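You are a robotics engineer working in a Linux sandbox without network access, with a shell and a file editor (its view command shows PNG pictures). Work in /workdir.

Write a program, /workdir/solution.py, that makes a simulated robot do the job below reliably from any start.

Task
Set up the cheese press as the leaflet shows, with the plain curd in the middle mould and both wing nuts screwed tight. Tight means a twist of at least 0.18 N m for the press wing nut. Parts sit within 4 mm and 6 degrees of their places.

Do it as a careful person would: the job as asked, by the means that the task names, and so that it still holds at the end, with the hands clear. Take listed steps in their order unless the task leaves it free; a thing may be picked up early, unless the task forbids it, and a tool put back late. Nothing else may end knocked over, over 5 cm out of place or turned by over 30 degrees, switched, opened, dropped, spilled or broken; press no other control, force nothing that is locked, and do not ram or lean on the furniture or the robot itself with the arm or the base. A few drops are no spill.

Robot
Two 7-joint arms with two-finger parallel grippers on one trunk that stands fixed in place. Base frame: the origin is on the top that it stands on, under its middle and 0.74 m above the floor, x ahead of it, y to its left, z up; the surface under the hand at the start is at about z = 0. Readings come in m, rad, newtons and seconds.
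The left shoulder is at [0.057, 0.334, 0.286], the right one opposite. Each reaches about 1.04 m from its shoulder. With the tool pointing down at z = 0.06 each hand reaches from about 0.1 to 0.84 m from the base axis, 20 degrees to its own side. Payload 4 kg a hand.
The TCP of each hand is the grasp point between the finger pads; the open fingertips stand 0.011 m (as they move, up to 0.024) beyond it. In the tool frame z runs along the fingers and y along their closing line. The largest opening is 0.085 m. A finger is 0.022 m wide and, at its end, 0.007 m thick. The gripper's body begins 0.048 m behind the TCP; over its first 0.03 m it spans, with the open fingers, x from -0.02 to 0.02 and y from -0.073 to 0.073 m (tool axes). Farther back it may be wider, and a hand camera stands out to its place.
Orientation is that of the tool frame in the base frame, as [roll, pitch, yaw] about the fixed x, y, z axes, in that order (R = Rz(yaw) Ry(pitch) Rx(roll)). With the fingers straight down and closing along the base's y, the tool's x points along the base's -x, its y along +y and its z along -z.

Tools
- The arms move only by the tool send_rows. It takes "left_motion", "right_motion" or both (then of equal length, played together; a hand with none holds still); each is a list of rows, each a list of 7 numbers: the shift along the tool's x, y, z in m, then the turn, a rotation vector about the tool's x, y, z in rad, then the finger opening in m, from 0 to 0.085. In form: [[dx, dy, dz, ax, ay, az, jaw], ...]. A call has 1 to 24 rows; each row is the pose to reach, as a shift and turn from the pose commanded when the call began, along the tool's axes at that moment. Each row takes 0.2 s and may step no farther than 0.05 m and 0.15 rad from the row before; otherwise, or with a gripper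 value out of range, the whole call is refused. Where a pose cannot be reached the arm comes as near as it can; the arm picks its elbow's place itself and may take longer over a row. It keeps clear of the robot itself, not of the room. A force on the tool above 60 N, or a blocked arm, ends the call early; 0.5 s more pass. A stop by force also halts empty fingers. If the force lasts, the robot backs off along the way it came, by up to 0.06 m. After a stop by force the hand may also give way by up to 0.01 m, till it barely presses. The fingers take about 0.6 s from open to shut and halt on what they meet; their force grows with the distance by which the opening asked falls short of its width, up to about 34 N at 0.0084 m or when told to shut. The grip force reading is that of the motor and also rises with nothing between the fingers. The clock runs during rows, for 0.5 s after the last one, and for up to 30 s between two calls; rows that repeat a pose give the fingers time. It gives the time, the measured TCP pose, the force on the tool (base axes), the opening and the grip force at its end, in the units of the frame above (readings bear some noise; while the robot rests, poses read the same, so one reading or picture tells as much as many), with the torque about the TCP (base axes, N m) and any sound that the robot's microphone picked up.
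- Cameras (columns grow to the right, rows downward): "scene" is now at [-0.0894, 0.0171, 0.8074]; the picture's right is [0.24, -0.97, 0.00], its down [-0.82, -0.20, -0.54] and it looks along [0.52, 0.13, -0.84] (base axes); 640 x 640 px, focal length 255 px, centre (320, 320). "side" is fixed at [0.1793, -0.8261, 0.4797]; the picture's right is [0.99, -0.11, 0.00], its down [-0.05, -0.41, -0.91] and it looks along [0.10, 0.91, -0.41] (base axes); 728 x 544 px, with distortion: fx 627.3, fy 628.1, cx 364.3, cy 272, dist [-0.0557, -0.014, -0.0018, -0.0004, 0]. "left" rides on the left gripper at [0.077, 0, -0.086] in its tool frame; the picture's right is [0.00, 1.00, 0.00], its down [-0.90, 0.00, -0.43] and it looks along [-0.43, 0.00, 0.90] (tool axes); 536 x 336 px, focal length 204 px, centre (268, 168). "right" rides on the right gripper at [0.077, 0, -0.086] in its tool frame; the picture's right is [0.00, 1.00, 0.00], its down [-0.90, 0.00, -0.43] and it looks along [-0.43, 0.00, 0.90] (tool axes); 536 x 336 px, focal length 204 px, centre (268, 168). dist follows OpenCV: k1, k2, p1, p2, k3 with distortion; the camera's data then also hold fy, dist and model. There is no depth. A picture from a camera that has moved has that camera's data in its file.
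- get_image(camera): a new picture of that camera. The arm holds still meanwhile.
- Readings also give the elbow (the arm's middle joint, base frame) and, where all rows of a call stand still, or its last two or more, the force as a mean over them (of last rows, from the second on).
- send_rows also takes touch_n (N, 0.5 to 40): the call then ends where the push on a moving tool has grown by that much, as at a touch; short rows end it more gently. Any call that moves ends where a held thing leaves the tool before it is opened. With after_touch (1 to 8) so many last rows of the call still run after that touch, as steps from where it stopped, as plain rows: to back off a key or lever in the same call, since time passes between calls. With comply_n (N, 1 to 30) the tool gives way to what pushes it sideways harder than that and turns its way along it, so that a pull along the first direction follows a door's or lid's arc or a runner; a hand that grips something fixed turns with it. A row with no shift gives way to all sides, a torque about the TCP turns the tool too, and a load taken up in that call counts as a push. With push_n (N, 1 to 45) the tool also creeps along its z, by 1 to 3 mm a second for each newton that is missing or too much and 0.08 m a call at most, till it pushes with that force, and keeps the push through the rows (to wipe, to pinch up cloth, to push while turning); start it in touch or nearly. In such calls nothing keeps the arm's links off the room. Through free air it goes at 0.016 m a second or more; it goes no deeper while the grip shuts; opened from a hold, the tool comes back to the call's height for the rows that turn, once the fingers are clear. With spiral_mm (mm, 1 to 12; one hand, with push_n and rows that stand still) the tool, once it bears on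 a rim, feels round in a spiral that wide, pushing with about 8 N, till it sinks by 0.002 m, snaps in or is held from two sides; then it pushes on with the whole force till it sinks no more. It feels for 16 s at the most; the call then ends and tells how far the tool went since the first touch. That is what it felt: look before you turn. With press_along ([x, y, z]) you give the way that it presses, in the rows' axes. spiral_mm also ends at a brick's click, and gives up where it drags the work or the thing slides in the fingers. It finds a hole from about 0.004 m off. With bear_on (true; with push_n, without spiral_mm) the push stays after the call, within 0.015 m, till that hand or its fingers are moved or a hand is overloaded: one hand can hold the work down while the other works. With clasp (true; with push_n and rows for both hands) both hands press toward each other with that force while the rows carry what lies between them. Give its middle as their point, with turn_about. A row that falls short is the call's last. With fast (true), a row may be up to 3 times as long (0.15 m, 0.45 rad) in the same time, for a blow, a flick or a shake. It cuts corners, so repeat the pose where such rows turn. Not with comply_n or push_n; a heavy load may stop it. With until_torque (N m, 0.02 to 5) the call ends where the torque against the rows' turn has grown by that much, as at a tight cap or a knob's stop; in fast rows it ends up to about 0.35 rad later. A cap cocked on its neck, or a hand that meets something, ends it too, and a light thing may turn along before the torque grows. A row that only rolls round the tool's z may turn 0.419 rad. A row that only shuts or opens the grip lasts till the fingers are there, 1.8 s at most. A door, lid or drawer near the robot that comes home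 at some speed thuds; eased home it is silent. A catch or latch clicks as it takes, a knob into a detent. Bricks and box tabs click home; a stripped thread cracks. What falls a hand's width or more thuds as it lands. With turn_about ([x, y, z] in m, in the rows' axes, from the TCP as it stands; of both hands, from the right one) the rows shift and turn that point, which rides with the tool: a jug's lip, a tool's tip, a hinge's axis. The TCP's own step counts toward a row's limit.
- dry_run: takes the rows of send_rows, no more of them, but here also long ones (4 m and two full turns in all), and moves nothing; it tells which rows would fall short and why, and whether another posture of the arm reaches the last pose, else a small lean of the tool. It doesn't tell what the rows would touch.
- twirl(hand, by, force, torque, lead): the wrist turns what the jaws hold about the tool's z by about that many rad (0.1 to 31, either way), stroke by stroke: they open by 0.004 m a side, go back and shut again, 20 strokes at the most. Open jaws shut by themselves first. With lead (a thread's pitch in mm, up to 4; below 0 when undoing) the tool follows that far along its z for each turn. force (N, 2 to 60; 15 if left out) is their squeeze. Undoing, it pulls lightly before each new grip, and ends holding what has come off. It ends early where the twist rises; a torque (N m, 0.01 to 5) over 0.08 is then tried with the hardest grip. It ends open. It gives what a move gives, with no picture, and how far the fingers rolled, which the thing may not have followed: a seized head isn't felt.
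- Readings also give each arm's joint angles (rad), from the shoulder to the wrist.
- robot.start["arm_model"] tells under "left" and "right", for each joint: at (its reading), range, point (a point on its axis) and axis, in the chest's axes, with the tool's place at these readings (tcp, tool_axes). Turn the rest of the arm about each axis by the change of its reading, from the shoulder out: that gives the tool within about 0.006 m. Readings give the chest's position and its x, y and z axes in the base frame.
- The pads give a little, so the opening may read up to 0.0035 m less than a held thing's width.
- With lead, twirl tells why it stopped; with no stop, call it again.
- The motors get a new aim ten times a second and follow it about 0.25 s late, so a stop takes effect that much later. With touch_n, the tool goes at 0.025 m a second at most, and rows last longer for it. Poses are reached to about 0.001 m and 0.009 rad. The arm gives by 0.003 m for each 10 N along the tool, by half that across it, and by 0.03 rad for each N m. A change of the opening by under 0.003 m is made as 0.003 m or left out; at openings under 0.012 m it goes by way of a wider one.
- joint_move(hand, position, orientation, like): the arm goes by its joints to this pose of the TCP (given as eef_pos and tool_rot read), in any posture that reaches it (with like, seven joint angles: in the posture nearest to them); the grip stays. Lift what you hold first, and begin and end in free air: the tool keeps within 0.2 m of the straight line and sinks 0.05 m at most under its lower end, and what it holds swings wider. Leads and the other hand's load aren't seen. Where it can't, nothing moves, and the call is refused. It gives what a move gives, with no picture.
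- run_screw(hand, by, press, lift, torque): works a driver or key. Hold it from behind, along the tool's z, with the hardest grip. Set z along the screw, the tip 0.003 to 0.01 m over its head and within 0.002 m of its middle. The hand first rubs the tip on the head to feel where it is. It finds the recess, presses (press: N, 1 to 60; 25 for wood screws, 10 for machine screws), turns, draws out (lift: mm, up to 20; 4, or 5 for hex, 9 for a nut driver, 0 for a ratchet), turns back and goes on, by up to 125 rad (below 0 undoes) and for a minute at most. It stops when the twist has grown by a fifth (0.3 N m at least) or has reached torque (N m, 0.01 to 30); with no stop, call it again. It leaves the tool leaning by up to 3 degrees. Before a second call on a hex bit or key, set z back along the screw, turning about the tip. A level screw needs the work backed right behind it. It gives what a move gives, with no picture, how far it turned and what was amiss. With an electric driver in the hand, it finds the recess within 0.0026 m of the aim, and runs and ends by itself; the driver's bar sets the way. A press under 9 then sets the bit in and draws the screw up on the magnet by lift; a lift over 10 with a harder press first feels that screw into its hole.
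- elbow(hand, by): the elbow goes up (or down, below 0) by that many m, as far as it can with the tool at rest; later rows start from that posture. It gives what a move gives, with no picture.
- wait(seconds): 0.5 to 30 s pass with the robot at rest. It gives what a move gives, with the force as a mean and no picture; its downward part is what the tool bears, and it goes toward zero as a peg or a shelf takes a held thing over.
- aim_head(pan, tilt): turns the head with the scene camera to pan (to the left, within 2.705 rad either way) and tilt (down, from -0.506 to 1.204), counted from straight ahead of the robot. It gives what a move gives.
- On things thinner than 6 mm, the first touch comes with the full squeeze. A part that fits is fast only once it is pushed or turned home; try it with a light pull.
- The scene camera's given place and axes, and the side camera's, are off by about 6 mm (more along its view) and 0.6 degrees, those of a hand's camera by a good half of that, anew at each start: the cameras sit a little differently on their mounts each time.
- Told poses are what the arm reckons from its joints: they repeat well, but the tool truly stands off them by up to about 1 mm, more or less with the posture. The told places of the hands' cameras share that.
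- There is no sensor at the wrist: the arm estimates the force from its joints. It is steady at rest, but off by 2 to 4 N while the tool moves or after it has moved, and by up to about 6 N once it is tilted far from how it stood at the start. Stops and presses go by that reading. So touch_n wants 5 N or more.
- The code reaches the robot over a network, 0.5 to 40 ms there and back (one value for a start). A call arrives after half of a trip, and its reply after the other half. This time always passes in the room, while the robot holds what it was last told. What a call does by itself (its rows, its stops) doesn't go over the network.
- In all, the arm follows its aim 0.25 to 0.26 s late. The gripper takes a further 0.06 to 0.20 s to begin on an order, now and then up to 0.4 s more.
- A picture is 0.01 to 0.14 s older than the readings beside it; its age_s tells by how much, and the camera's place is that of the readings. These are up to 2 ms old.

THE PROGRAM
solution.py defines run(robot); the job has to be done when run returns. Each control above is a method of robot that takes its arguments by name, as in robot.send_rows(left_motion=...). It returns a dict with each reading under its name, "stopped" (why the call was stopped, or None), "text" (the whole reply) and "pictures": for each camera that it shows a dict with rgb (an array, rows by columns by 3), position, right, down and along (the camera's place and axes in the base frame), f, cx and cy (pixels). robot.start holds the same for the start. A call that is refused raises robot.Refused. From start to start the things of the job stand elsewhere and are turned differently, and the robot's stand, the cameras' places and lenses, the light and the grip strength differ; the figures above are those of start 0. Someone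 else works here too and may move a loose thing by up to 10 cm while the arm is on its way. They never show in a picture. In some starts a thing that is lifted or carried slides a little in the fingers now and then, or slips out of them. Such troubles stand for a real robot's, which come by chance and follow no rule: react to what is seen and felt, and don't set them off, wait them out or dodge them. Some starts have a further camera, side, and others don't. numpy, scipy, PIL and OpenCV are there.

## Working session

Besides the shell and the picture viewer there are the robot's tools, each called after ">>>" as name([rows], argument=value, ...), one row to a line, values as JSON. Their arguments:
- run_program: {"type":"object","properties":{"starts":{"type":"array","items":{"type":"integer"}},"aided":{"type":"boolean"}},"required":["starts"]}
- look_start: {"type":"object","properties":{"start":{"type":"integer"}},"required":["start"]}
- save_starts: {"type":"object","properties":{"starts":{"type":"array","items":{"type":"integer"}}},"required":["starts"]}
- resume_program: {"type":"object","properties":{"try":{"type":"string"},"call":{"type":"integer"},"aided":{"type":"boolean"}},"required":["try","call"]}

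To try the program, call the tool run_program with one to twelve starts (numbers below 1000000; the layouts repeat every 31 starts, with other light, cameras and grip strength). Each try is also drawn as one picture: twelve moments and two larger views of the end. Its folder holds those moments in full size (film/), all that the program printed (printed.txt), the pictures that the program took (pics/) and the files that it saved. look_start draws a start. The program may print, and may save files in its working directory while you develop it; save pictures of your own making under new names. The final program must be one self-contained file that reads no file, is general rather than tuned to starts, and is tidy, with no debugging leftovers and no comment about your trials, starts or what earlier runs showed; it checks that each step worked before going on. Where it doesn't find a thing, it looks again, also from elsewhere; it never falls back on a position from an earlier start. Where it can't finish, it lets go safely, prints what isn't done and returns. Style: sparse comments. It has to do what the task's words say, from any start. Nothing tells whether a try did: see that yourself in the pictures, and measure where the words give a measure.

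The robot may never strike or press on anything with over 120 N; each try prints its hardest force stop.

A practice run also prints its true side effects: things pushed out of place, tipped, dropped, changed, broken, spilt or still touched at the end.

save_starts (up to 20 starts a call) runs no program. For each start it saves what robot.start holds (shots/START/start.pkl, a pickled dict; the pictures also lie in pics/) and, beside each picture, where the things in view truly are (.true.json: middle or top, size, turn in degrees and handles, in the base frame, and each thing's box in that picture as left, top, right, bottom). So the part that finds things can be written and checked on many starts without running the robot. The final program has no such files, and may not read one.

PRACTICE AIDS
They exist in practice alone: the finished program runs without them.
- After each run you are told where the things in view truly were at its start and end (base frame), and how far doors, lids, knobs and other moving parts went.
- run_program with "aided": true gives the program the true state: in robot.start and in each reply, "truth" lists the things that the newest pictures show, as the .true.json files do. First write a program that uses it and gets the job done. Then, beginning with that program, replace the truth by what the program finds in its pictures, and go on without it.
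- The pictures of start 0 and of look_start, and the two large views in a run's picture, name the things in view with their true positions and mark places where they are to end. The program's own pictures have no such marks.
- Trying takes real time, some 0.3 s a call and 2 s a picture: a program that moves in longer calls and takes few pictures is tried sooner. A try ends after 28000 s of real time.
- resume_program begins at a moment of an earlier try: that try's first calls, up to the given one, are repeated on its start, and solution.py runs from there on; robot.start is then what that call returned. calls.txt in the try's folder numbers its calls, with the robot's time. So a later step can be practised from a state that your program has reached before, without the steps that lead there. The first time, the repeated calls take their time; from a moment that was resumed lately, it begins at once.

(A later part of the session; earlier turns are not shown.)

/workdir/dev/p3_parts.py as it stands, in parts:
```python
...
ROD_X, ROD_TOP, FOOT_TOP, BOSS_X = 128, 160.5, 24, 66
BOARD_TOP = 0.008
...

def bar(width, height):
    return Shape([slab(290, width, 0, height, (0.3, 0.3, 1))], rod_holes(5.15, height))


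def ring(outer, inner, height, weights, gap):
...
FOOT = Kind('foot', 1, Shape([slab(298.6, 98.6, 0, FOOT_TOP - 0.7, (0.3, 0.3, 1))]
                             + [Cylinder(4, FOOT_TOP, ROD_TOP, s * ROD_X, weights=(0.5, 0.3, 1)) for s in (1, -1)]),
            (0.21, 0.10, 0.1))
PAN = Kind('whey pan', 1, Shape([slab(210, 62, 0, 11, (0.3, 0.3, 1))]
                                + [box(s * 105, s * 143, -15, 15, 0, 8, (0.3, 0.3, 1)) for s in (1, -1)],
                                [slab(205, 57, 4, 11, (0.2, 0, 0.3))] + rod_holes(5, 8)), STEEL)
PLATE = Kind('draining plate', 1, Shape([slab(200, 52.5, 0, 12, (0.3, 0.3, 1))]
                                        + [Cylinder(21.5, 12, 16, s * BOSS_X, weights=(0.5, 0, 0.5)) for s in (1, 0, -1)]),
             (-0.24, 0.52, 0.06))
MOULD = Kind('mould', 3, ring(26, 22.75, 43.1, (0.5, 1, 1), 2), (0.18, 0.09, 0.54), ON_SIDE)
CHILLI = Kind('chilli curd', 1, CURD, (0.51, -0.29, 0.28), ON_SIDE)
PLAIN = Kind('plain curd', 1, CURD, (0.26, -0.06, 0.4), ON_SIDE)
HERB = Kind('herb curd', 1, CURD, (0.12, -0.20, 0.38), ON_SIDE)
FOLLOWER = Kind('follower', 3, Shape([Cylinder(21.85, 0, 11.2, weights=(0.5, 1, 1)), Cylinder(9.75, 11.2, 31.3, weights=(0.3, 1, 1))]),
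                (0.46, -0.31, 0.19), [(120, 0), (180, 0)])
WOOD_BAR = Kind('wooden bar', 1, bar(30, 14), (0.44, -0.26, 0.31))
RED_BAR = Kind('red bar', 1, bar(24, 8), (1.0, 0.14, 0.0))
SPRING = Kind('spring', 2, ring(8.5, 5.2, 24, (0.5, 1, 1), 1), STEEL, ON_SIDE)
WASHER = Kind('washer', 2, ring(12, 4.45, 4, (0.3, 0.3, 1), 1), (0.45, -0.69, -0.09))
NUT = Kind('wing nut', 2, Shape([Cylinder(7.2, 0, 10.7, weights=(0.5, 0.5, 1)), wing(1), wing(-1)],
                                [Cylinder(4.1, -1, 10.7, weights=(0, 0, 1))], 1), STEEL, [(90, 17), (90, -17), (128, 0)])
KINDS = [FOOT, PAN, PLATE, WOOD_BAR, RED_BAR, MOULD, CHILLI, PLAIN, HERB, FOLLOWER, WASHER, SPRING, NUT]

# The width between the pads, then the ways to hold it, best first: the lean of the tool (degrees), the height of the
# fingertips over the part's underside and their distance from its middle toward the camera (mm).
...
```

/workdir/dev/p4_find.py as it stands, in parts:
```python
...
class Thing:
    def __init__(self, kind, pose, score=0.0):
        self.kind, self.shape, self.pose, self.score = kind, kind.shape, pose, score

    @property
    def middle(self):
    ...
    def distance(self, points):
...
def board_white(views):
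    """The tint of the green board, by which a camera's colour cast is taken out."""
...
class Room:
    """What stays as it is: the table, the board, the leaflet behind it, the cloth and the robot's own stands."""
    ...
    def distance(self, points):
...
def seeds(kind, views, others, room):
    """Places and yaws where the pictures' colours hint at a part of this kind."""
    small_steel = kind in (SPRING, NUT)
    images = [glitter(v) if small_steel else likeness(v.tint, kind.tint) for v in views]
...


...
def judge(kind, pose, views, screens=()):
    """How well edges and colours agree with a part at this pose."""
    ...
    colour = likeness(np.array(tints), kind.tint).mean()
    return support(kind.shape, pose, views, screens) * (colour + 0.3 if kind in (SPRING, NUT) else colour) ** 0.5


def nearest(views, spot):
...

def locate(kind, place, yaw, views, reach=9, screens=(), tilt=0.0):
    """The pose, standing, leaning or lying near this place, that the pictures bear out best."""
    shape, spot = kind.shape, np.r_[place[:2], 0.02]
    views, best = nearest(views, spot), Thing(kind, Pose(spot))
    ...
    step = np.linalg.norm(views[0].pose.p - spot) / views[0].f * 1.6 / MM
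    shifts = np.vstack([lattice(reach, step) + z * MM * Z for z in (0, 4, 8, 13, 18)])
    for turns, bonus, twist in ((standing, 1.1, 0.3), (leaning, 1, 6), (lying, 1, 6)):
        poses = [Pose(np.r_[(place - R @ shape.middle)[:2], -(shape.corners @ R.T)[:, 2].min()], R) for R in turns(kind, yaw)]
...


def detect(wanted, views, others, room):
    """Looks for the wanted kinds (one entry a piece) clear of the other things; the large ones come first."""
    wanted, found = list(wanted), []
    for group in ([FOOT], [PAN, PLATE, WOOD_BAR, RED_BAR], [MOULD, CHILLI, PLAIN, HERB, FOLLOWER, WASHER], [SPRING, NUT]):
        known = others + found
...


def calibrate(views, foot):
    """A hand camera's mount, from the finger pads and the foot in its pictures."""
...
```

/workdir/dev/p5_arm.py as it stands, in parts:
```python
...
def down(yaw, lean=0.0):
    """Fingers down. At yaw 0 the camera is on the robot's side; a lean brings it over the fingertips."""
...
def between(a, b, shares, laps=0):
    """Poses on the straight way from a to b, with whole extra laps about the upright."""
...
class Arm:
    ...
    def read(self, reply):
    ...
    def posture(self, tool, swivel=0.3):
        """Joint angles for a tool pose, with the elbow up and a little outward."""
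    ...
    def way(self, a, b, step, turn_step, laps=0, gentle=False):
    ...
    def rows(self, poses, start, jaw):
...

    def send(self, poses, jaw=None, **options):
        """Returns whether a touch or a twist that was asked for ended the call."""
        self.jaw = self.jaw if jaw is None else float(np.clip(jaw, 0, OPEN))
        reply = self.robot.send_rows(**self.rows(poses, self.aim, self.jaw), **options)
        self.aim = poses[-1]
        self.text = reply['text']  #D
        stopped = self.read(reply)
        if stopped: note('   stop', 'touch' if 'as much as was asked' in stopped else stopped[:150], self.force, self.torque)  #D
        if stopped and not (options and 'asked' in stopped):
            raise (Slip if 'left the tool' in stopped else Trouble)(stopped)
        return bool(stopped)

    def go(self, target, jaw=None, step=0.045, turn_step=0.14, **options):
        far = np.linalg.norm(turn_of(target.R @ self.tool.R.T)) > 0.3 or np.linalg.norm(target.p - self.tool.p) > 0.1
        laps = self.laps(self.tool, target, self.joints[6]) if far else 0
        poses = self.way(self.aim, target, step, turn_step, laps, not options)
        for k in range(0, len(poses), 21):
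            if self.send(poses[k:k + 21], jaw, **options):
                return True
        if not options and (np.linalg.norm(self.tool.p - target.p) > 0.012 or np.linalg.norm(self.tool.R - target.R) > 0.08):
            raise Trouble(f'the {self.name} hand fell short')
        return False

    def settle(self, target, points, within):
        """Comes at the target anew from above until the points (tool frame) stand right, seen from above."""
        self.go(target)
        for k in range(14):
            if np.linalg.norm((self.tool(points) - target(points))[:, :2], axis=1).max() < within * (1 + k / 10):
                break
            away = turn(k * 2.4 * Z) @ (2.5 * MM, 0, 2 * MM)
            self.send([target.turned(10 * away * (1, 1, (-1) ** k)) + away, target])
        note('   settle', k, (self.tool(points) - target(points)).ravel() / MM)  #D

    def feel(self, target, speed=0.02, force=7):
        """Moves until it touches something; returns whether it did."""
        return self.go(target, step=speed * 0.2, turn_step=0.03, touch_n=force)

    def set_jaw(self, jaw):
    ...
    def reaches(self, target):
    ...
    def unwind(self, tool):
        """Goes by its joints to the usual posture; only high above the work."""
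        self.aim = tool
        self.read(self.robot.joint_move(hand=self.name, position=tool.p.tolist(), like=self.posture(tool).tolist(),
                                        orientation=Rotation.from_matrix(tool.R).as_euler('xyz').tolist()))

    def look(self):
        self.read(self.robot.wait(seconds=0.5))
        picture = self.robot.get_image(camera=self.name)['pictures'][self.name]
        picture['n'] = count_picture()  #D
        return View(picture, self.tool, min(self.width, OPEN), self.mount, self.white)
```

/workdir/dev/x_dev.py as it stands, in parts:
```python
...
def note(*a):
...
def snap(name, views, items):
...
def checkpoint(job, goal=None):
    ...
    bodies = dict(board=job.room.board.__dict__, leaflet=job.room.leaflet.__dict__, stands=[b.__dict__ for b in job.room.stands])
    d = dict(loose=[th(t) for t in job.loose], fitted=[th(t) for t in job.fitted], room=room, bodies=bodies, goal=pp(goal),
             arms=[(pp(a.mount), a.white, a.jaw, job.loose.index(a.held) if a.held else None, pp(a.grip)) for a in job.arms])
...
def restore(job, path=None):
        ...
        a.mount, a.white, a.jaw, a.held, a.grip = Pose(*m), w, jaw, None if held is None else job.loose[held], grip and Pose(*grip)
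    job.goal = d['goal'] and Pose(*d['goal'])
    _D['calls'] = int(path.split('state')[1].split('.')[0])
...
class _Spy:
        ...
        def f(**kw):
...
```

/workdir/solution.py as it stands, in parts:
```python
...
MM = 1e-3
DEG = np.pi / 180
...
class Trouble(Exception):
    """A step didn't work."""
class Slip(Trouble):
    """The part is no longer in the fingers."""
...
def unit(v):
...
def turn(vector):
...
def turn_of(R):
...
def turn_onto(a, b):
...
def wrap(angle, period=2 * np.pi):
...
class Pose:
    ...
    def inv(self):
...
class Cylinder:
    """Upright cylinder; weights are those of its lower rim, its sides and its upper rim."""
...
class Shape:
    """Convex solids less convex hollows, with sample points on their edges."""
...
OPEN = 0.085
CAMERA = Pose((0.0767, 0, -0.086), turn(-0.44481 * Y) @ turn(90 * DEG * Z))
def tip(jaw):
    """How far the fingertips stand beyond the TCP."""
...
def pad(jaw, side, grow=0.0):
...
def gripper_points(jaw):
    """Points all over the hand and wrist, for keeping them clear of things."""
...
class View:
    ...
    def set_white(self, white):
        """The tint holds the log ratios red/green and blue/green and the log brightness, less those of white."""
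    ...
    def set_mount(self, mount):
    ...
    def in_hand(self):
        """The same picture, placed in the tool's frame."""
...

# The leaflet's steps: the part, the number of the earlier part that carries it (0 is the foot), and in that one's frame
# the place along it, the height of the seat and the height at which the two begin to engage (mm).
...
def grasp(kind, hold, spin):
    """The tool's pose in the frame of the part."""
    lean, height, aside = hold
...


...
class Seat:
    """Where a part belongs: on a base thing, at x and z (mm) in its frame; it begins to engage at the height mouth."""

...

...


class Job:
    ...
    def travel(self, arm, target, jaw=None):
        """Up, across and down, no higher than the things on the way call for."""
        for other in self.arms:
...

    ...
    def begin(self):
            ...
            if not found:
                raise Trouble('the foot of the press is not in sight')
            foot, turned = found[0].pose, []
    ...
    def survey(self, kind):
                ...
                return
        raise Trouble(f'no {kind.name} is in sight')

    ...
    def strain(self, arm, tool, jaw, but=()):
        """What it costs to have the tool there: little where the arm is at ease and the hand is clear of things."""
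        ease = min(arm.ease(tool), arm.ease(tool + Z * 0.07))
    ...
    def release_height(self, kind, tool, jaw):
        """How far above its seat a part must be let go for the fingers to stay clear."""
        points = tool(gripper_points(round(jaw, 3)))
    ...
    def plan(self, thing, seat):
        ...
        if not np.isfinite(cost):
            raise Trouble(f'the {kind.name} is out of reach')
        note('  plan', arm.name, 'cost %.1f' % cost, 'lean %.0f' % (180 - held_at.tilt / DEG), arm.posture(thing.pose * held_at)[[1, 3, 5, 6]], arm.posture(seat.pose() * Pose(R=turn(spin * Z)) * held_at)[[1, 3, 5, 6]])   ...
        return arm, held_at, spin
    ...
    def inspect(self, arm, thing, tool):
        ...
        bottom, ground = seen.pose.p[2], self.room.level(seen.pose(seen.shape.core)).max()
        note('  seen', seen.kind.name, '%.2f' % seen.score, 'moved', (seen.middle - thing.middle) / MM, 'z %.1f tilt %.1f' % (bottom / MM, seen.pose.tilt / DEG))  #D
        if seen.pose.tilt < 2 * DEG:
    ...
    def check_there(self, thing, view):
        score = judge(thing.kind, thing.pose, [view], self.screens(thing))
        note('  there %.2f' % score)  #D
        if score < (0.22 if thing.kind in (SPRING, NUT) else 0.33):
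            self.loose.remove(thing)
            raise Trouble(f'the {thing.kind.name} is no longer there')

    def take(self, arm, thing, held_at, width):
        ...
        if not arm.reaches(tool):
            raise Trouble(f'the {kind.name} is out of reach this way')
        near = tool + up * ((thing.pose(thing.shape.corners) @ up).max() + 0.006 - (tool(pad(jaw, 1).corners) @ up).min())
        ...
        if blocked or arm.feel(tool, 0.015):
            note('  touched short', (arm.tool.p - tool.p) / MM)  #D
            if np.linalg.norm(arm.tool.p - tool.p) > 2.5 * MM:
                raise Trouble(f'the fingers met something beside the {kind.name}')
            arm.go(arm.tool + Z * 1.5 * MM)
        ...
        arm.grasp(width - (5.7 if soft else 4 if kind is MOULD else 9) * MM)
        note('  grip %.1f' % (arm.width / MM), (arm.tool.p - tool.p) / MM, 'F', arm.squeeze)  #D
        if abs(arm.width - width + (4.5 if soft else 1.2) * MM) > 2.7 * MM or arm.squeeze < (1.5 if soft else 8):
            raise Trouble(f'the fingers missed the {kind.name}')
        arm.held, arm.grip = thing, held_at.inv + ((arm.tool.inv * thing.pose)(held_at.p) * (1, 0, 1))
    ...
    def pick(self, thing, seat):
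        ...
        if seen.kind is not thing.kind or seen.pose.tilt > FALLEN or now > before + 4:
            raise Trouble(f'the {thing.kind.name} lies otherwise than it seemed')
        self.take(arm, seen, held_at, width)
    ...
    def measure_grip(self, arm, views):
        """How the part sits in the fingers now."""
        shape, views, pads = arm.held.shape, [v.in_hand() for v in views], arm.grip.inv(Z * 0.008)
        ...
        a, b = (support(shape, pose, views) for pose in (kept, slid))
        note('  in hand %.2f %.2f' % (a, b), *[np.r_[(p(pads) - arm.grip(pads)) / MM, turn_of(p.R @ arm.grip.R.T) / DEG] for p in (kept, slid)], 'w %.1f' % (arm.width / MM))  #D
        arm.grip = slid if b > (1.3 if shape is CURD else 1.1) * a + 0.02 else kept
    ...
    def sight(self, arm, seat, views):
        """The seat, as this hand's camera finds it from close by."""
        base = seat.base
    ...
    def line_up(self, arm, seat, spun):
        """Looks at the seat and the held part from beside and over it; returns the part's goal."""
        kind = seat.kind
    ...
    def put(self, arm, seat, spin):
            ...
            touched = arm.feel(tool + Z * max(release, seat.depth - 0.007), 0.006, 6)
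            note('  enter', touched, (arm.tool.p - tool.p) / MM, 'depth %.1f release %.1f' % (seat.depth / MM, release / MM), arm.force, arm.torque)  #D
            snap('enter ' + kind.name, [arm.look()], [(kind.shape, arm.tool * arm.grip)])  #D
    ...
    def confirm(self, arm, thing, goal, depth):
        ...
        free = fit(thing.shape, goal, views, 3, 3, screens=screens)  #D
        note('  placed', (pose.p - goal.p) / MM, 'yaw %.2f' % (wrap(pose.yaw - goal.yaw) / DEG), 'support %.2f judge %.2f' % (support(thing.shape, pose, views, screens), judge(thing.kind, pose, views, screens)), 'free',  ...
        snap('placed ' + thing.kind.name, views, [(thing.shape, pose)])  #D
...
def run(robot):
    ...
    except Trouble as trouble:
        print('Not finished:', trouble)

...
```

View /workdir/pics/a.png

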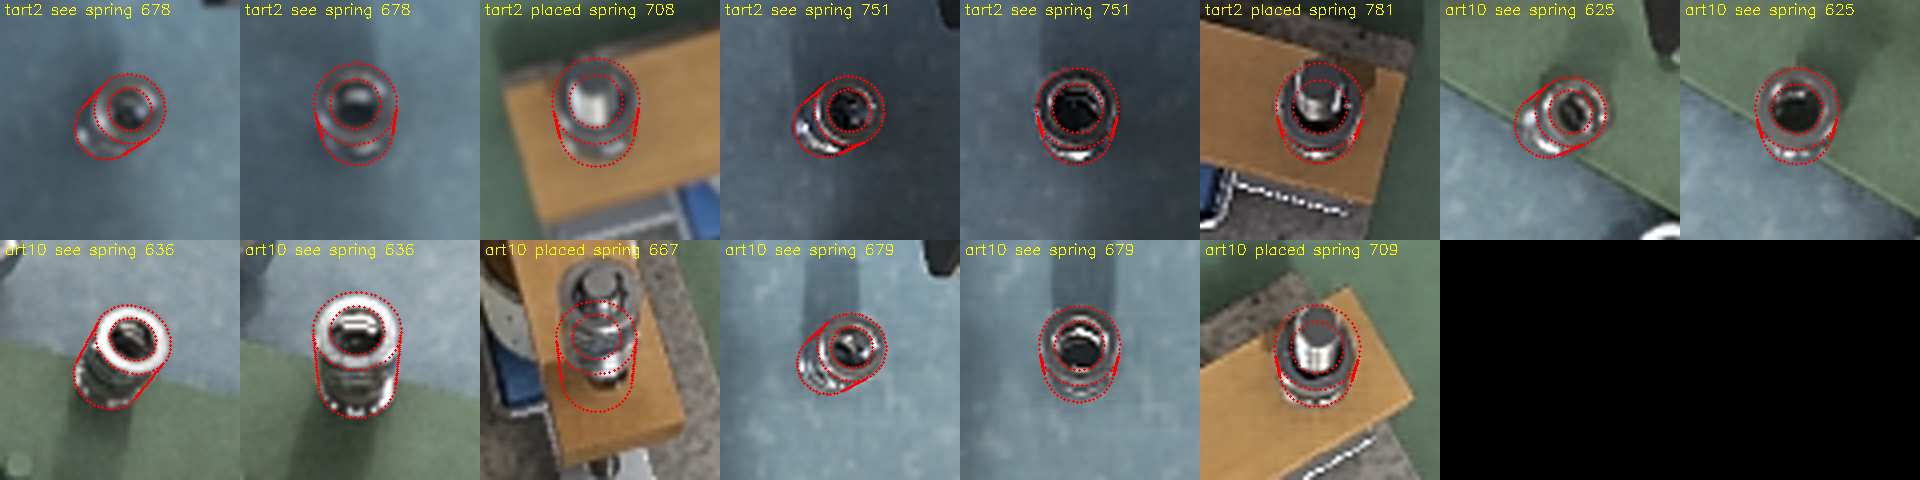

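```bash
cd /workdir && python - <<'E'
def edit(f,*pairs):
    s=open(f).read()
    for a,b in pairs:
        assert s.count(a)==1,(f,a,s.count(a)); s=s.replace(a,b)
    open(f,'w').write(s)
s=open('dev/p3_parts.py').read()
s=s[:s.index("# The width between the pads")]+'''CURDS, SMALL_STEEL = (CHILLI, PLAIN, HERB), (SPRING, NUT)

# The width between the pads, then the ways to hold it, best first: the lean of the tool (degrees), the height of the
# fingertips over the part's underside and their distance from its middle toward the camera (mm).
HOLDS = {PAN: (62, [(25, 1.2, 15)]),
         PLATE: (52.5, [(0, 6, 0), (15, 4.5, 0), (-15, 4.5, 0)]),
         MOULD: (52, [(15, 20, 0), (0, 22, 0), (-20, 20, 0), (30, 20, 0)]),
         FOLLOWER: (20, [(15, 15, 0), (0, 16, 0), (-20, 15, 0), (30, 15, 0)]),
         SPRING: (16.5, [(20, 7, 0), (0, 10.5, 0), (-20, 7, 0), (35, 6, 0)]),
         WASHER: (24, [(0, -1.5, 0), (15, -4, 0), (-15, -4, 0), (0, 0.6, 0)]),
         NUT: (15, [(0, 1.5, 0)])}
HOLDS.update({curd: (42, [(0, 13, 0), (15, 11, 0), (-15, 11, 0), (30, 9, 0)]) for curd in CURDS})
HOLDS.update({kind: (width, [(lean, z, aside) for z in (low, 1.2) for lean, aside in ((15, 24), (30, 8), (0, 36))])
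              for kind, width, low in ((WOOD_BAR, 30, -3), (RED_BAR, 24, -5))})
'''
open('dev/p3_parts.py','w').write(s)
edit('dev/p3_parts.py',("ring(8.5, 5.2, 24,","ring(8.05, 5.2, 24,"),("ring(12, 4.45, 4,","ring(12, 4.45, 2.6,"))
edit('dev/p4_find.py',
 ("self.kind, self.shape, self.pose, self.score = kind, kind.shape, pose, score\n","self.kind, self.shape, self.pose, self.score = kind, kind.shape, pose, score\n        self.inspected, self.misses = False, 0\n"),
 ("small_steel = kind in (SPRING, NUT)","small_steel = kind in SMALL_STEEL"),
 ("(colour + 0.3 if kind in (SPRING, NUT) else colour) ** 0.5","(colour + 0.3 * (kind in SMALL_STEEL) + 0.1 * (kind is WASHER)) ** 0.5"),
 ("[MOULD, CHILLI, PLAIN, HERB, FOLLOWER, WASHER], [SPRING, NUT]):","[MOULD, *CURDS, FOLLOWER, WASHER], SMALL_STEEL):"))
s=open('dev/p5_arm.py').read()
a=s.index("    def send(self"); b=s.index("    def settle(")
s=s[:a]+'''    def send(self, poses, jaw=None, **options):
        """Returns whether a touch or a twist that was asked for ended the call."""
        self.jaw = self.jaw if jaw is None else float(np.clip(jaw, 0, OPEN))
        try:
            reply = self.robot.send_rows(**self.rows(poses, self.aim, self.jaw), **options)
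        except self.robot.Refused as refusal:
            raise Trouble(refusal)
        self.aim = poses[-1]
        stopped = self.read(reply)
        if stopped and 'asked' not in stopped: note('   stop', stopped[:150], self.force, self.torque)  #D
        if stopped and not (options and 'asked' in stopped):
            raise (Slip if 'left the tool' in stopped else Trouble)(stopped)
        if not stopped and (np.linalg.norm(self.tool.p - poses[-1].p) > 0.012 or np.linalg.norm(self.tool.R - poses[-1].R) > 0.1):
            note('   short', (self.tool.p - poses[-1].p) / MM, turn_of(self.tool.R @ poses[-1].R.T) / DEG, poses[-1].p, self.joints)  #D
            raise Trouble(f'the {self.name} hand fell short')
        return bool(stopped)

    def follow(self, poses, jaw=None, **options):
        return any(self.send(poses[k:k + 22], jaw, **options) for k in range(0, len(poses), 22))

    def go(self, target, jaw=None, step=0.045, laps=0):
        self.follow(self.way(self.aim, target, step, 0.14, laps, True), jaw)

    def rise(self, height):
        self.go(self.aim + Z * height)

    def roll(self, angle, step, about=None, **options):
        """Turns clockwise, seen from above."""
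        angles = np.linspace(0, angle, int(np.ceil(abs(angle) / step)) + 1)[1:]
        return self.follow([self.aim * Pose(R=turn(a * Z)) if about is None else self.aim.turned(-a * Z, about) for a in angles], **options)

'''+s[b:]
open('dev/p5_arm.py','w').write(s)
edit('dev/p5_arm.py',
 ("return self.go(target, step=speed * 0.2, turn_step=0.03, touch_n=force)","return self.follow(self.way(self.aim, target, speed * 0.2, 0.03), touch_n=force)"),
 ("""        self.aim = tool
        self.read(self.robot.joint_move(hand=self.name, position=tool.p.tolist(), like=self.posture(tool).tolist(),
                                        orientation=Rotation.from_matrix(tool.R).as_euler('xyz').tolist()))
""","""        try:
            self.read(self.robot.joint_move(hand=self.name, position=tool.p.tolist(), like=self.posture(tool).tolist(),
                                            orientation=Rotation.from_matrix(tool.R).as_euler('xyz').tolist()))
        except self.robot.Refused:
            self.go(tool, laps=self.laps(self.tool, tool, self.joints[6]))

    def twist(self):
        \"\"\"The mean reading of the torque that resists a clockwise turn.\"\"\"
        readings = []
        for _ in range(3):
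            self.read(self.robot.wait(seconds=0.5))
            readings.append(self.torque[2])
        note('     twist', np.array(readings))  #D
        return np.mean(readings)
"""))
E
cat > dev/p6_job.py <<'E'


# ---------------------------------------------------------------- the job

CRUISE, FALLEN = 0.235, 40 * DEG
LOOKOUTS = [(0.46, 0.36, 15), (0.46, 0.11, 15), (0.26, 0.08, 30), (0.28, 0.30, 30)]
MORE_LOOKOUTS = [(0.17, 0.12, 35), (0.36, 0.2, 20), (0.5, 0.25, 10), (0.4, 0.5, 20), (0.24, 0.52, 30), (0.38, -0.03, 20)]
SPINS = np.arange(24) * 15 * DEG
NUT_SEAT, PITCH, TIGHT = 151.5, 1.5 * MM, 0.3

# The leaflet's steps: the part, the number of the earlier part that carries it (0 is the foot), and in that one's frame
# the place along it, the height of the seat and the height at which the two begin to engage (mm).
STEPS = ([(PAN, 0, 0, FOOT_TOP, ROD_TOP), (PLATE, 1, 0, 4, 11)]
         + [(MOULD, 2, x, 12, 16) for x in (BOSS_X, 0, -BOSS_X)]
         + [(CHILLI, 3, 0, 4, 43), (PLAIN, 4, 0, 4, 43), (HERB, 5, 0, 4, 43)]
         + [(FOLLOWER, mould, 0, 30, 43) for mould in (3, 4, 5)]
         + [(kind, 0, x, z, ROD_TOP) for kind, z in ((WOOD_BAR, 101.5), (SPRING, 115.5), (RED_BAR, 139.5), (WASHER, 147.5), (NUT, NUT_SEAT))
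            for x in ((0,) if kind.long else (ROD_X, -ROD_X))])


def grasp(kind, hold, spin):
    """The tool's pose in the frame of the part."""
    lean, height, aside = hold
    R = down(spin, lean * DEG)
    tips = Z * (height + 11 * abs(np.sin(lean * DEG))) * MM - turn(spin * Z) @ X * aside * MM
    return Pose(tips - tip(HOLDS[kind][0] * MM) * R[:, 2], R)


def opening(width):
    return min(OPEN, width + (0.006 if width < 0.018 else 0.014))


def spins(kind):
    return SPINS if kind.round else (0, np.pi)


def upright_tool(place, tips, yaw, jaw):
    return Pose(np.r_[place[:2], tips + tip(jaw)], down(yaw))


def right_way_up(thing):
    if thing.kind.two_way and thing.pose.R[2, 2] < 0:
        thing.pose = thing.pose * Pose(Z * thing.kind.height, turn(np.pi * X))
    return thing


class Seat:
    """Where a part belongs: on a base thing, at x and z (mm) in its frame; it begins to engage at the height mouth."""

    def __init__(self, kind, base, x, z, mouth):
        self.kind, self.base, self.offset, self.depth = kind, base, np.array([x, 0, z]) * MM, (mouth - z) * MM
        self.on_rod = base.kind is FOOT

    def pose(self, base=None):
        base = base or self.base.pose
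        return Pose(base(self.offset), turn(base.yaw * Z))


class Job:
    def __init__(self, robot):
        self.arms = [Arm(robot, 'left'), Arm(robot, 'right')]
        self.loose, self.fitted, self.failed, self.vacant, self.turners = [], [], [], [], []
        self.room = self.foot = None

    # ------------------------------------------------------------ getting about

    def clearance(self, points, but=()):
        return min(0.03, self.room.distance(points), *(t.distance(points) for t in self.loose + self.fitted if t not in but))

    def screens(self, thing):
        return [(t.shape, t.pose) for t in self.loose + self.fitted
                if t is not thing and t.distance(thing.pose(thing.shape.corners)) < 0.029]

    def outline(self, arm, tool, jaw=None):
        points = gripper_points(round(max(arm.width, jaw or 0), 2))
        if arm.held:
            points = np.vstack([points] + [arm.grip(part[0]) for part in arm.held.shape.fixed])
        return tool(points)

    def travel(self, arm, target, jaw=None):
        for other in self.arms:
            if other is not arm and np.linalg.norm(other.tool.p - other.home.p) > 0.05:
                self.park(other)
        self.cross(arm, target, jaw)

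    def park(self, arm):
        self.cross(arm, arm.home, OPEN)
        if arm.wound_up:
            arm.unwind(arm.home)

    def cross(self, arm, target, jaw):
        """Up, across and down, no higher than the things on the way call for."""
        start, points = arm.aim, self.outline(arm, Pose(), jaw)
        shares = np.linspace(0, 1, 8 + int(np.linalg.norm(target.p - start.p) / 0.015))
        for floor in np.arange(0.062, 0.21, 0.012) if self.room else [0.2]:
            a, b = (p + Z * max(0, floor - p(points)[:, 2].min()) for p in (start, target))
            laps = arm.laps(a, b, arm.joints[6]) if len(shares) > 14 or np.linalg.norm(a.R - b.R) > 0.5 else 0
            gaps = [self.clearance(p(points), [arm.held]) for p in between(a, b, shares, laps)] if self.room else [0]
            if min(gaps) > max(0.005, min(0.014, gaps[0] - 0.002, gaps[-1] - 0.002)):
                break
        if a.p[2] > start.p[2] + 0.002:
            arm.go(a)
        arm.go(b, jaw, laps=laps)
        if b.p[2] > target.p[2] + 0.002:
            arm.go(target)

    # ------------------------------------------------------------ looking round

    def look_from(self, arm, lookouts):
        views = []
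        for x, y, lean in lookouts:
            R = down(0, lean * DEG)
            self.travel(arm, Pose(np.array([x, y * arm.side, 0.345]) - R @ CAMERA.p, R), OPEN)
            views.append(arm.look())
        return views

    def look_closely(self, arm, tool, top, end_above=True):
        """Pictures from above the tool pose and from beside that place."""
        above = tool + Z * (max(0.068, top + 0.03) - tool(pad(OPEN, 1).corners)[:, 2].min())
        ahead, left = unit(-tool.R[:, 0] * (1, 1, 0)), unit(tool.R[:, 1] * (1, 1, 0))
        aside = max((above + 0.02 * Z + a * ahead + b * left for a in (0.045, 0, -0.03) for b in (0.045, -0.045)),
                    key=lambda p: min(self.clearance(p(gripper_points(OPEN))), 0.012) + min(arm.ease(p), 0.2) / 10)
        views = []
        for pose in (aside, above) if end_above else (above, aside):
            self.travel(arm, pose, OPEN)
            views.append(arm.look())
        return views

    def begin(self):
        for arm in self.arms:
            x, y, z = arm.tool.p
            arm.go(Pose((min(x, 0.4), y, max(z, 0.34)), arm.tool.R), OPEN)
        for arm in self.arms:
            arm.unwind(arm.home)
        views = []
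        for arm in self.arms:
            own = []
            for lookouts in (LOOKOUTS, MORE_LOOKOUTS):
                own += self.look_from(arm, lookouts)
                arm.white = board_white(own)
                for view in own:
                    view.set_white(arm.white)
                found = detect([FOOT], own, [], Room(own))
                if found:
                    break
            else:
                raise Trouble('the foot of the press is not in sight')
            foot = found[0].pose
            for back, yaw in ((0.05, 90), (0.09, 180)):
                self.travel(arm, Pose((foot.p[0] - back, foot.p[1], CRUISE), down(arm.side * yaw * DEG)), OPEN)
                own.append(arm.look())
            arm.mount = calibrate(own, foot)
            note(arm.name, 'mount', (arm.mount.p - CAMERA.p) / MM, turn_of(arm.mount.R @ CAMERA.R.T) / DEG, 'white', arm.white)  #D
            for view in own:
                view.set_mount(arm.mount)
            views += own
        self.room = Room(views)
        self.foot = locate(FOOT, foot.p, foot.yaw, views, 15)
        level = Pose(np.r_[self.foot.pose.p[:2], BOARD_TOP], turn(self.foot.pose.yaw % np.pi * Z))
        self.foot.pose = fit(FOOT.shape, level, views, (1, 1, 0.01), (0.001, 0.001, 1))
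        self.fitted = [self.foot]
        self.take_stock(views)
        checkpoint(self)  #D

    def take_stock(self, views):
        kinds = [t.kind for t in self.loose + self.fitted]
        wanted = [kind for kind in KINDS for _ in range(kind.count - kinds.count(kind))]
        if set(wanted) & set(SMALL_STEEL):
            wanted += SMALL_STEEL
        self.loose += [right_way_up(t) for t in detect(wanted, views, self.loose + self.fitted, self.room)]
        note('stock', [(t.kind.name[:7], *(t.middle / MM).round().astype(int).tolist(), round(t.pose.tilt / DEG), round(float(t.score), 2)) for t in self.loose])  #D
        snap('survey', views, [(t.shape, t.pose) for t in self.loose])  #D

    def candidates(self, kind):
        """From afar a spring and a wing nut may be taken for each other."""
        return [t for t in self.loose if t.kind is kind or kind in SMALL_STEEL and t.kind in SMALL_STEEL and not t.inspected]

    def choose(self, seat):
        """The part to take next; while there is none, it looks the table over afresh and from more places."""
        kind, views = seat.kind, []
        for lookouts in (LOOKOUTS, MORE_LOOKOUTS):
            if any(t.kind is kind for t in self.loose) or views and self.candidates(kind):
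                break
            views += [v for arm in self.arms for v in self.look_from(arm, lookouts)]
            self.loose = [t for t in self.loose if (t.inspected or t.kind not in SMALL_STEEL)
                          and judge(t.kind, t.pose, nearest(views, t.middle), self.screens(t)) > 0.25]
            self.take_stock(views)
        if not self.candidates(kind):
            raise Trouble(f'no {kind.name} is in sight')
        return min(self.candidates(kind), key=lambda t: 2 * (t.kind is not kind) + (t.pose.tilt > FALLEN) + (t.score < 0.36)
                   + np.linalg.norm(t.middle - seat.pose().p))

    def inspect(self, arm, thing, tool):
        """Measures the part anew from above the tool pose that will take it."""
        views, screens = self.look_closely(arm, tool, thing.pose(thing.shape.corners)[:, 2].max()), self.screens(thing)
        kinds = SMALL_STEEL if thing.kind in SMALL_STEEL and not thing.inspected else (thing.kind,)
        seen = right_way_up(max((locate(k, thing.middle, thing.pose.yaw, views, 10, screens, thing.pose) for k in kinds), key=lambda t: t.score))
        note('  seen', seen.kind.name, '%.2f' % seen.score, 'moved', (seen.middle - thing.middle) / MM, 'z %.1f tilt %.1f' % (seen.pose.p[2] / MM, seen.pose.tilt / DEG))  #D
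        if seen.pose.tilt < 2 * DEG:
            bottom, ground = seen.pose.p[2], np.median(self.room.level(seen.pose(seen.shape.core)))
            rests = -(6.5 if seen.kind.long else 4) * MM < bottom - ground < 2.5 * MM
            upright = Pose(np.r_[seen.pose.p[:2], ground if rests else bottom], turn_onto(seen.pose.R[:, 2], Z) @ seen.pose.R)
            seen.pose = fit(seen.shape, upright, views, (1, 1, 0.15 if rests else 1), (0.01, 0.01, 2), screens=screens)
        snap('see ' + seen.kind.name, views, [(seen.shape, seen.pose)])  #D
        seen.pose = min((seen.pose * Pose(R=turn(s * Z)) for s in spins(seen.kind)), key=lambda p: np.linalg.norm(p.R - thing.pose.R))
        seen.inspected, seen.misses = True, thing.misses
        self.loose[self.loose.index(thing)] = seen
        self.check_there(seen, views[-1])
        return seen

    def check_there(self, thing, view):
        score = judge(thing.kind, thing.pose, [view], self.screens(thing))
        note('  there %.2f' % score)  #D
        if score < max(0.22, 0.5 * thing.score):
            self.loose.remove(thing)
            raise Trouble(f'the {thing.kind.name} is no longer there')

    # ------------------------------------------------------------ planning

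    def strain(self, arm, tool, jaw, but=()):
        """What it costs to have the tool there: little where the arm is at ease and the hand is clear of things."""
        ease = min(arm.ease(tool), arm.ease(tool + Z * 0.07))
        if ease < 0:
            return np.inf
        points = tool(gripper_points(round(jaw, 3)))
        if (points[:, 2] - self.room.level(points)).min() < -0.5 * MM:
            return np.inf
        room = min(self.clearance(points + Z * z, but) for z in (0, 0.015, 0.035))
        aloft = arm.ease(tool + Z * max(0, CRUISE - tool.p[2]))
        memory = sum(12 * np.exp(-np.sum((tool.R - p.R) ** 2) * 4 - np.sum((tool.p - p.p) ** 2) / 0.002) for a, p in self.failed if a is arm)
        return (12 * max(0, 0.35 - ease) + 6 * np.clip(0.3 - aloft, 0, 1) + max(0, 3 - room / (4 * MM)) ** 2 + 30 * (room < 0)
                + 2 * np.linalg.norm(tool.p - arm.shoulder) + memory)

    def release_height(self, tool, jaw):
        """How far above its seat a part must be let go for the fingers to stay clear."""
        points = tool(gripper_points(round(jaw, 3)))
        return next((z for z in np.arange(0, 0.04, 0.5 * MM) if all(t.distance(points + Z * z) > 1.3 * MM for t in self.fitted[1:])), 0.04)

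    def seatings(self, arm, seat, held_at):
        """Cost, turn and last joint's angle for each way round that a part held like this can be seated."""
        kind, found = seat.kind, []
        for spin in SPINS if kind is NUT else spins(kind):
            tool = seat.pose() * Pose(R=turn(spin * Z)) * held_at
            if not kind.long and seat.on_rod:
                tool = tool + Z * (seat.depth + 0.02)
            elif not seat.on_rod:
                tool = tool + Z * max(0.006, seat.depth + 0.01 - HOLDS[kind][1][0][1] * MM)
            cost, roll = self.strain(arm, tool, HOLDS[kind][0] * MM + 0.008, [arm.held]), arm.posture(tool)[6]
            found.append((cost + (kind is NUT) * 2 * abs(roll * arm.side + 2.2), spin, roll))
        return found

    def plan(self, thing, seat):
        """Cost, arm, tool pose in the part's frame and turn at the seat."""
        kind, found = thing.kind, [(np.inf, None, None, 0)]
        for arm, (rank, hold) in itertools.product(self.arms, enumerate(HOLDS[kind][1])):
            ends = self.seatings(arm, seat, grasp(kind, hold, 0))
            for spin in spins(kind):
                tool = thing.pose * grasp(kind, hold, spin)
                if kind is WASHER and hold[1] < 0 and abs(tool.R[:, 1] @ self.foot.pose.R[:, 0]) < 0.985:
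                    continue  # the fingers would land on the rails that it lies on
                cost, roll = self.strain(arm, tool, opening(HOLDS[kind][0] * MM), [thing]), arm.posture(tool)[6]
                end_cost, end_spin = min((c + 0.2 * abs(r - roll), s) for c, s, r in ends)
                found.append((cost + end_cost + 0.7 * rank + 0.1 * abs(abs(roll) - 1.5), arm, grasp(kind, hold, spin), end_spin - spin))
        cost, arm, held_at, spin = min(found, key=lambda f: f[0])
        if arm: note('  plan', arm.name, 'cost %.1f' % cost, 'lean %.0f' % (180 - held_at.tilt / DEG), arm.posture(thing.pose * held_at)[[1, 3, 5, 6]], arm.posture(seat.pose() * Pose(R=turn(spin * Z)) * held_at)[[1, 3, 5, 6]])  #D
        return cost, arm, held_at, spin

    def plan_shift(self, thing):
        """Arm, tool poses for taking and for setting down, and width, to stand a part up or get it to a free place."""
        kind, pose, starts, found = thing.kind, thing.pose, [], []
        fallen = pose.tilt > FALLEN
        width, z = {NUT: (0.037, 0.014), FOLLOWER: (0.044, 0.006)}.get(kind, (HOLDS[kind][0] * MM, kind.height / 2))
        axis = unit(np.cross(pose.R[:, 2], Z)) if FALLEN < pose.tilt < 170 * DEG else pose.R[:, 0 if kind is NUT else 1]
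        floor = self.room.level(thing.middle)
        for arm, spin, lean, x in itertools.product(self.arms, (0, np.pi) if fallen else spins(kind), np.array([0, -15, 15, 35, 55]) * DEG,
                                                    (0, 0.04, -0.04) if kind.long else (0,)):
            R, point = down(np.arctan2(axis[1], axis[0]) - np.pi / 2 + spin, lean), pose(np.array([x, 0, z]))
            beyond = min(4 * MM, (point[2] - floor - 0.6 * MM - 0.011 * abs(np.sin(lean))) / np.cos(lean))
            tool = Pose(point + (beyond - tip(width)) * R[:, 2], R)
            angle = min(pose.tilt, lean + 20 * DEG if spin else 60 * DEG - lean) if fallen else 0
            cost = self.strain(arm, tool, opening(width), [thing]) + 10 * fallen * (pose.tilt - angle) + abs(lean) + 50 * abs(x)
            starts.append((cost + 8 * (beyond < 2 * MM) + 8 * (kind is NUT and fallen and lean != 0), arm, tool, angle))
        spots = [p for k, p in self.vacant if k.long >= kind.long and np.linalg.norm((p.p - thing.middle)[:2]) > 0.03] + [pose] * int(fallen)
        for (cost, arm, tool, angle), spot in itertools.product(sorted(starts, key=lambda s: s[0])[:4], spots):
            part = pose.turned(axis * angle) if fallen else Pose(pose.p, turn(pose.yaw * Z))
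            for yaw in spot.yaw - pose.yaw + np.arange(0, 2, 1 if kind.long else 0.25) * np.pi:
                end = part.turned(yaw * Z)
                end = end + (spot.p - end(kind.shape.middle)) * (1, 1, 0)
                low = np.vstack([end(kind.shape.corners), (end * pose.inv * tool)(pad(width, 1).corners)])[:, 2].min()
                end = end + Z * (self.room.level(spot.p) - low)
                if self.clearance(end(np.vstack([kind.shape.corners, kind.shape.core])), [thing]) > 0.008:
                    last, again = end * pose.inv * tool, upright_tool(spot.p, 0.03, 0, OPEN)
                    found.append((cost + self.strain(arm, last + Z * MM, opening(width), [thing]) + 2 * np.linalg.norm(last.p - tool.p)
                                  + 10 * max(0, 2.3 - min(a.posture(again)[3] for a in self.arms)) * 0
                                  + 10 * min(max(0, abs(a.posture(again)[3] - 1.8) - 0.5) for a in self.arms), arm, tool, last))
        cost, arm, tool, last = min(found + [(np.inf, None, None, None)], key=lambda f: f[0])
        if not np.isfinite(cost):
            raise Trouble(f'the {kind.name} is out of reach')
        note('  shift', arm.name, 'cost %.1f' % cost, tool.p, '%.0f' % (180 - tool.tilt / DEG), last.p, '%.0f' % (180 - last.tilt / DEG))  #D
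        return arm, tool, last, width

    # ------------------------------------------------------------ picking up

    def take(self, arm, thing, held_at, width):
        kind, tool, jaw = thing.kind, thing.pose * held_at, opening(width)
        up, corners = thing.pose.R[:, 2] if thing.pose.tilt < FALLEN else Z, thing.pose(thing.shape.corners)
        thing.misses += 1
        if not arm.reaches(tool):
            raise Trouble(f'the {kind.name} is out of reach this way')
        tips = (tool(pad(jaw, 1).corners) @ up).min()
        near = tool + up * ((corners @ up).max() + 0.007 - tips)
        arm.go(near + Z * max(0, arm.aim.p[2] - near.p[2] - 0.01), jaw)
        blocked = arm.feel(near)
        self.check_there(thing, arm.look())
        if blocked or arm.feel(tool, 0.015):
            note('  touched short', (arm.tool.p - tool.p) / MM)  #D
            if np.linalg.norm(arm.tool.p - tool.p) > 2.5 * MM + max(0, (corners @ up).min() - tips):
                raise Trouble(f'the fingers met something beside the {kind.name}')
            arm.go(arm.tool + Z * 1.2 * MM)
        soft = kind in CURDS
        arm.grasp(width - (5.7 if soft else 5 if kind is MOULD else 9) * MM)
        note('  grip %.1f' % (arm.width / MM), (arm.tool.p - tool.p) / MM, 'F', arm.squeeze)  #D
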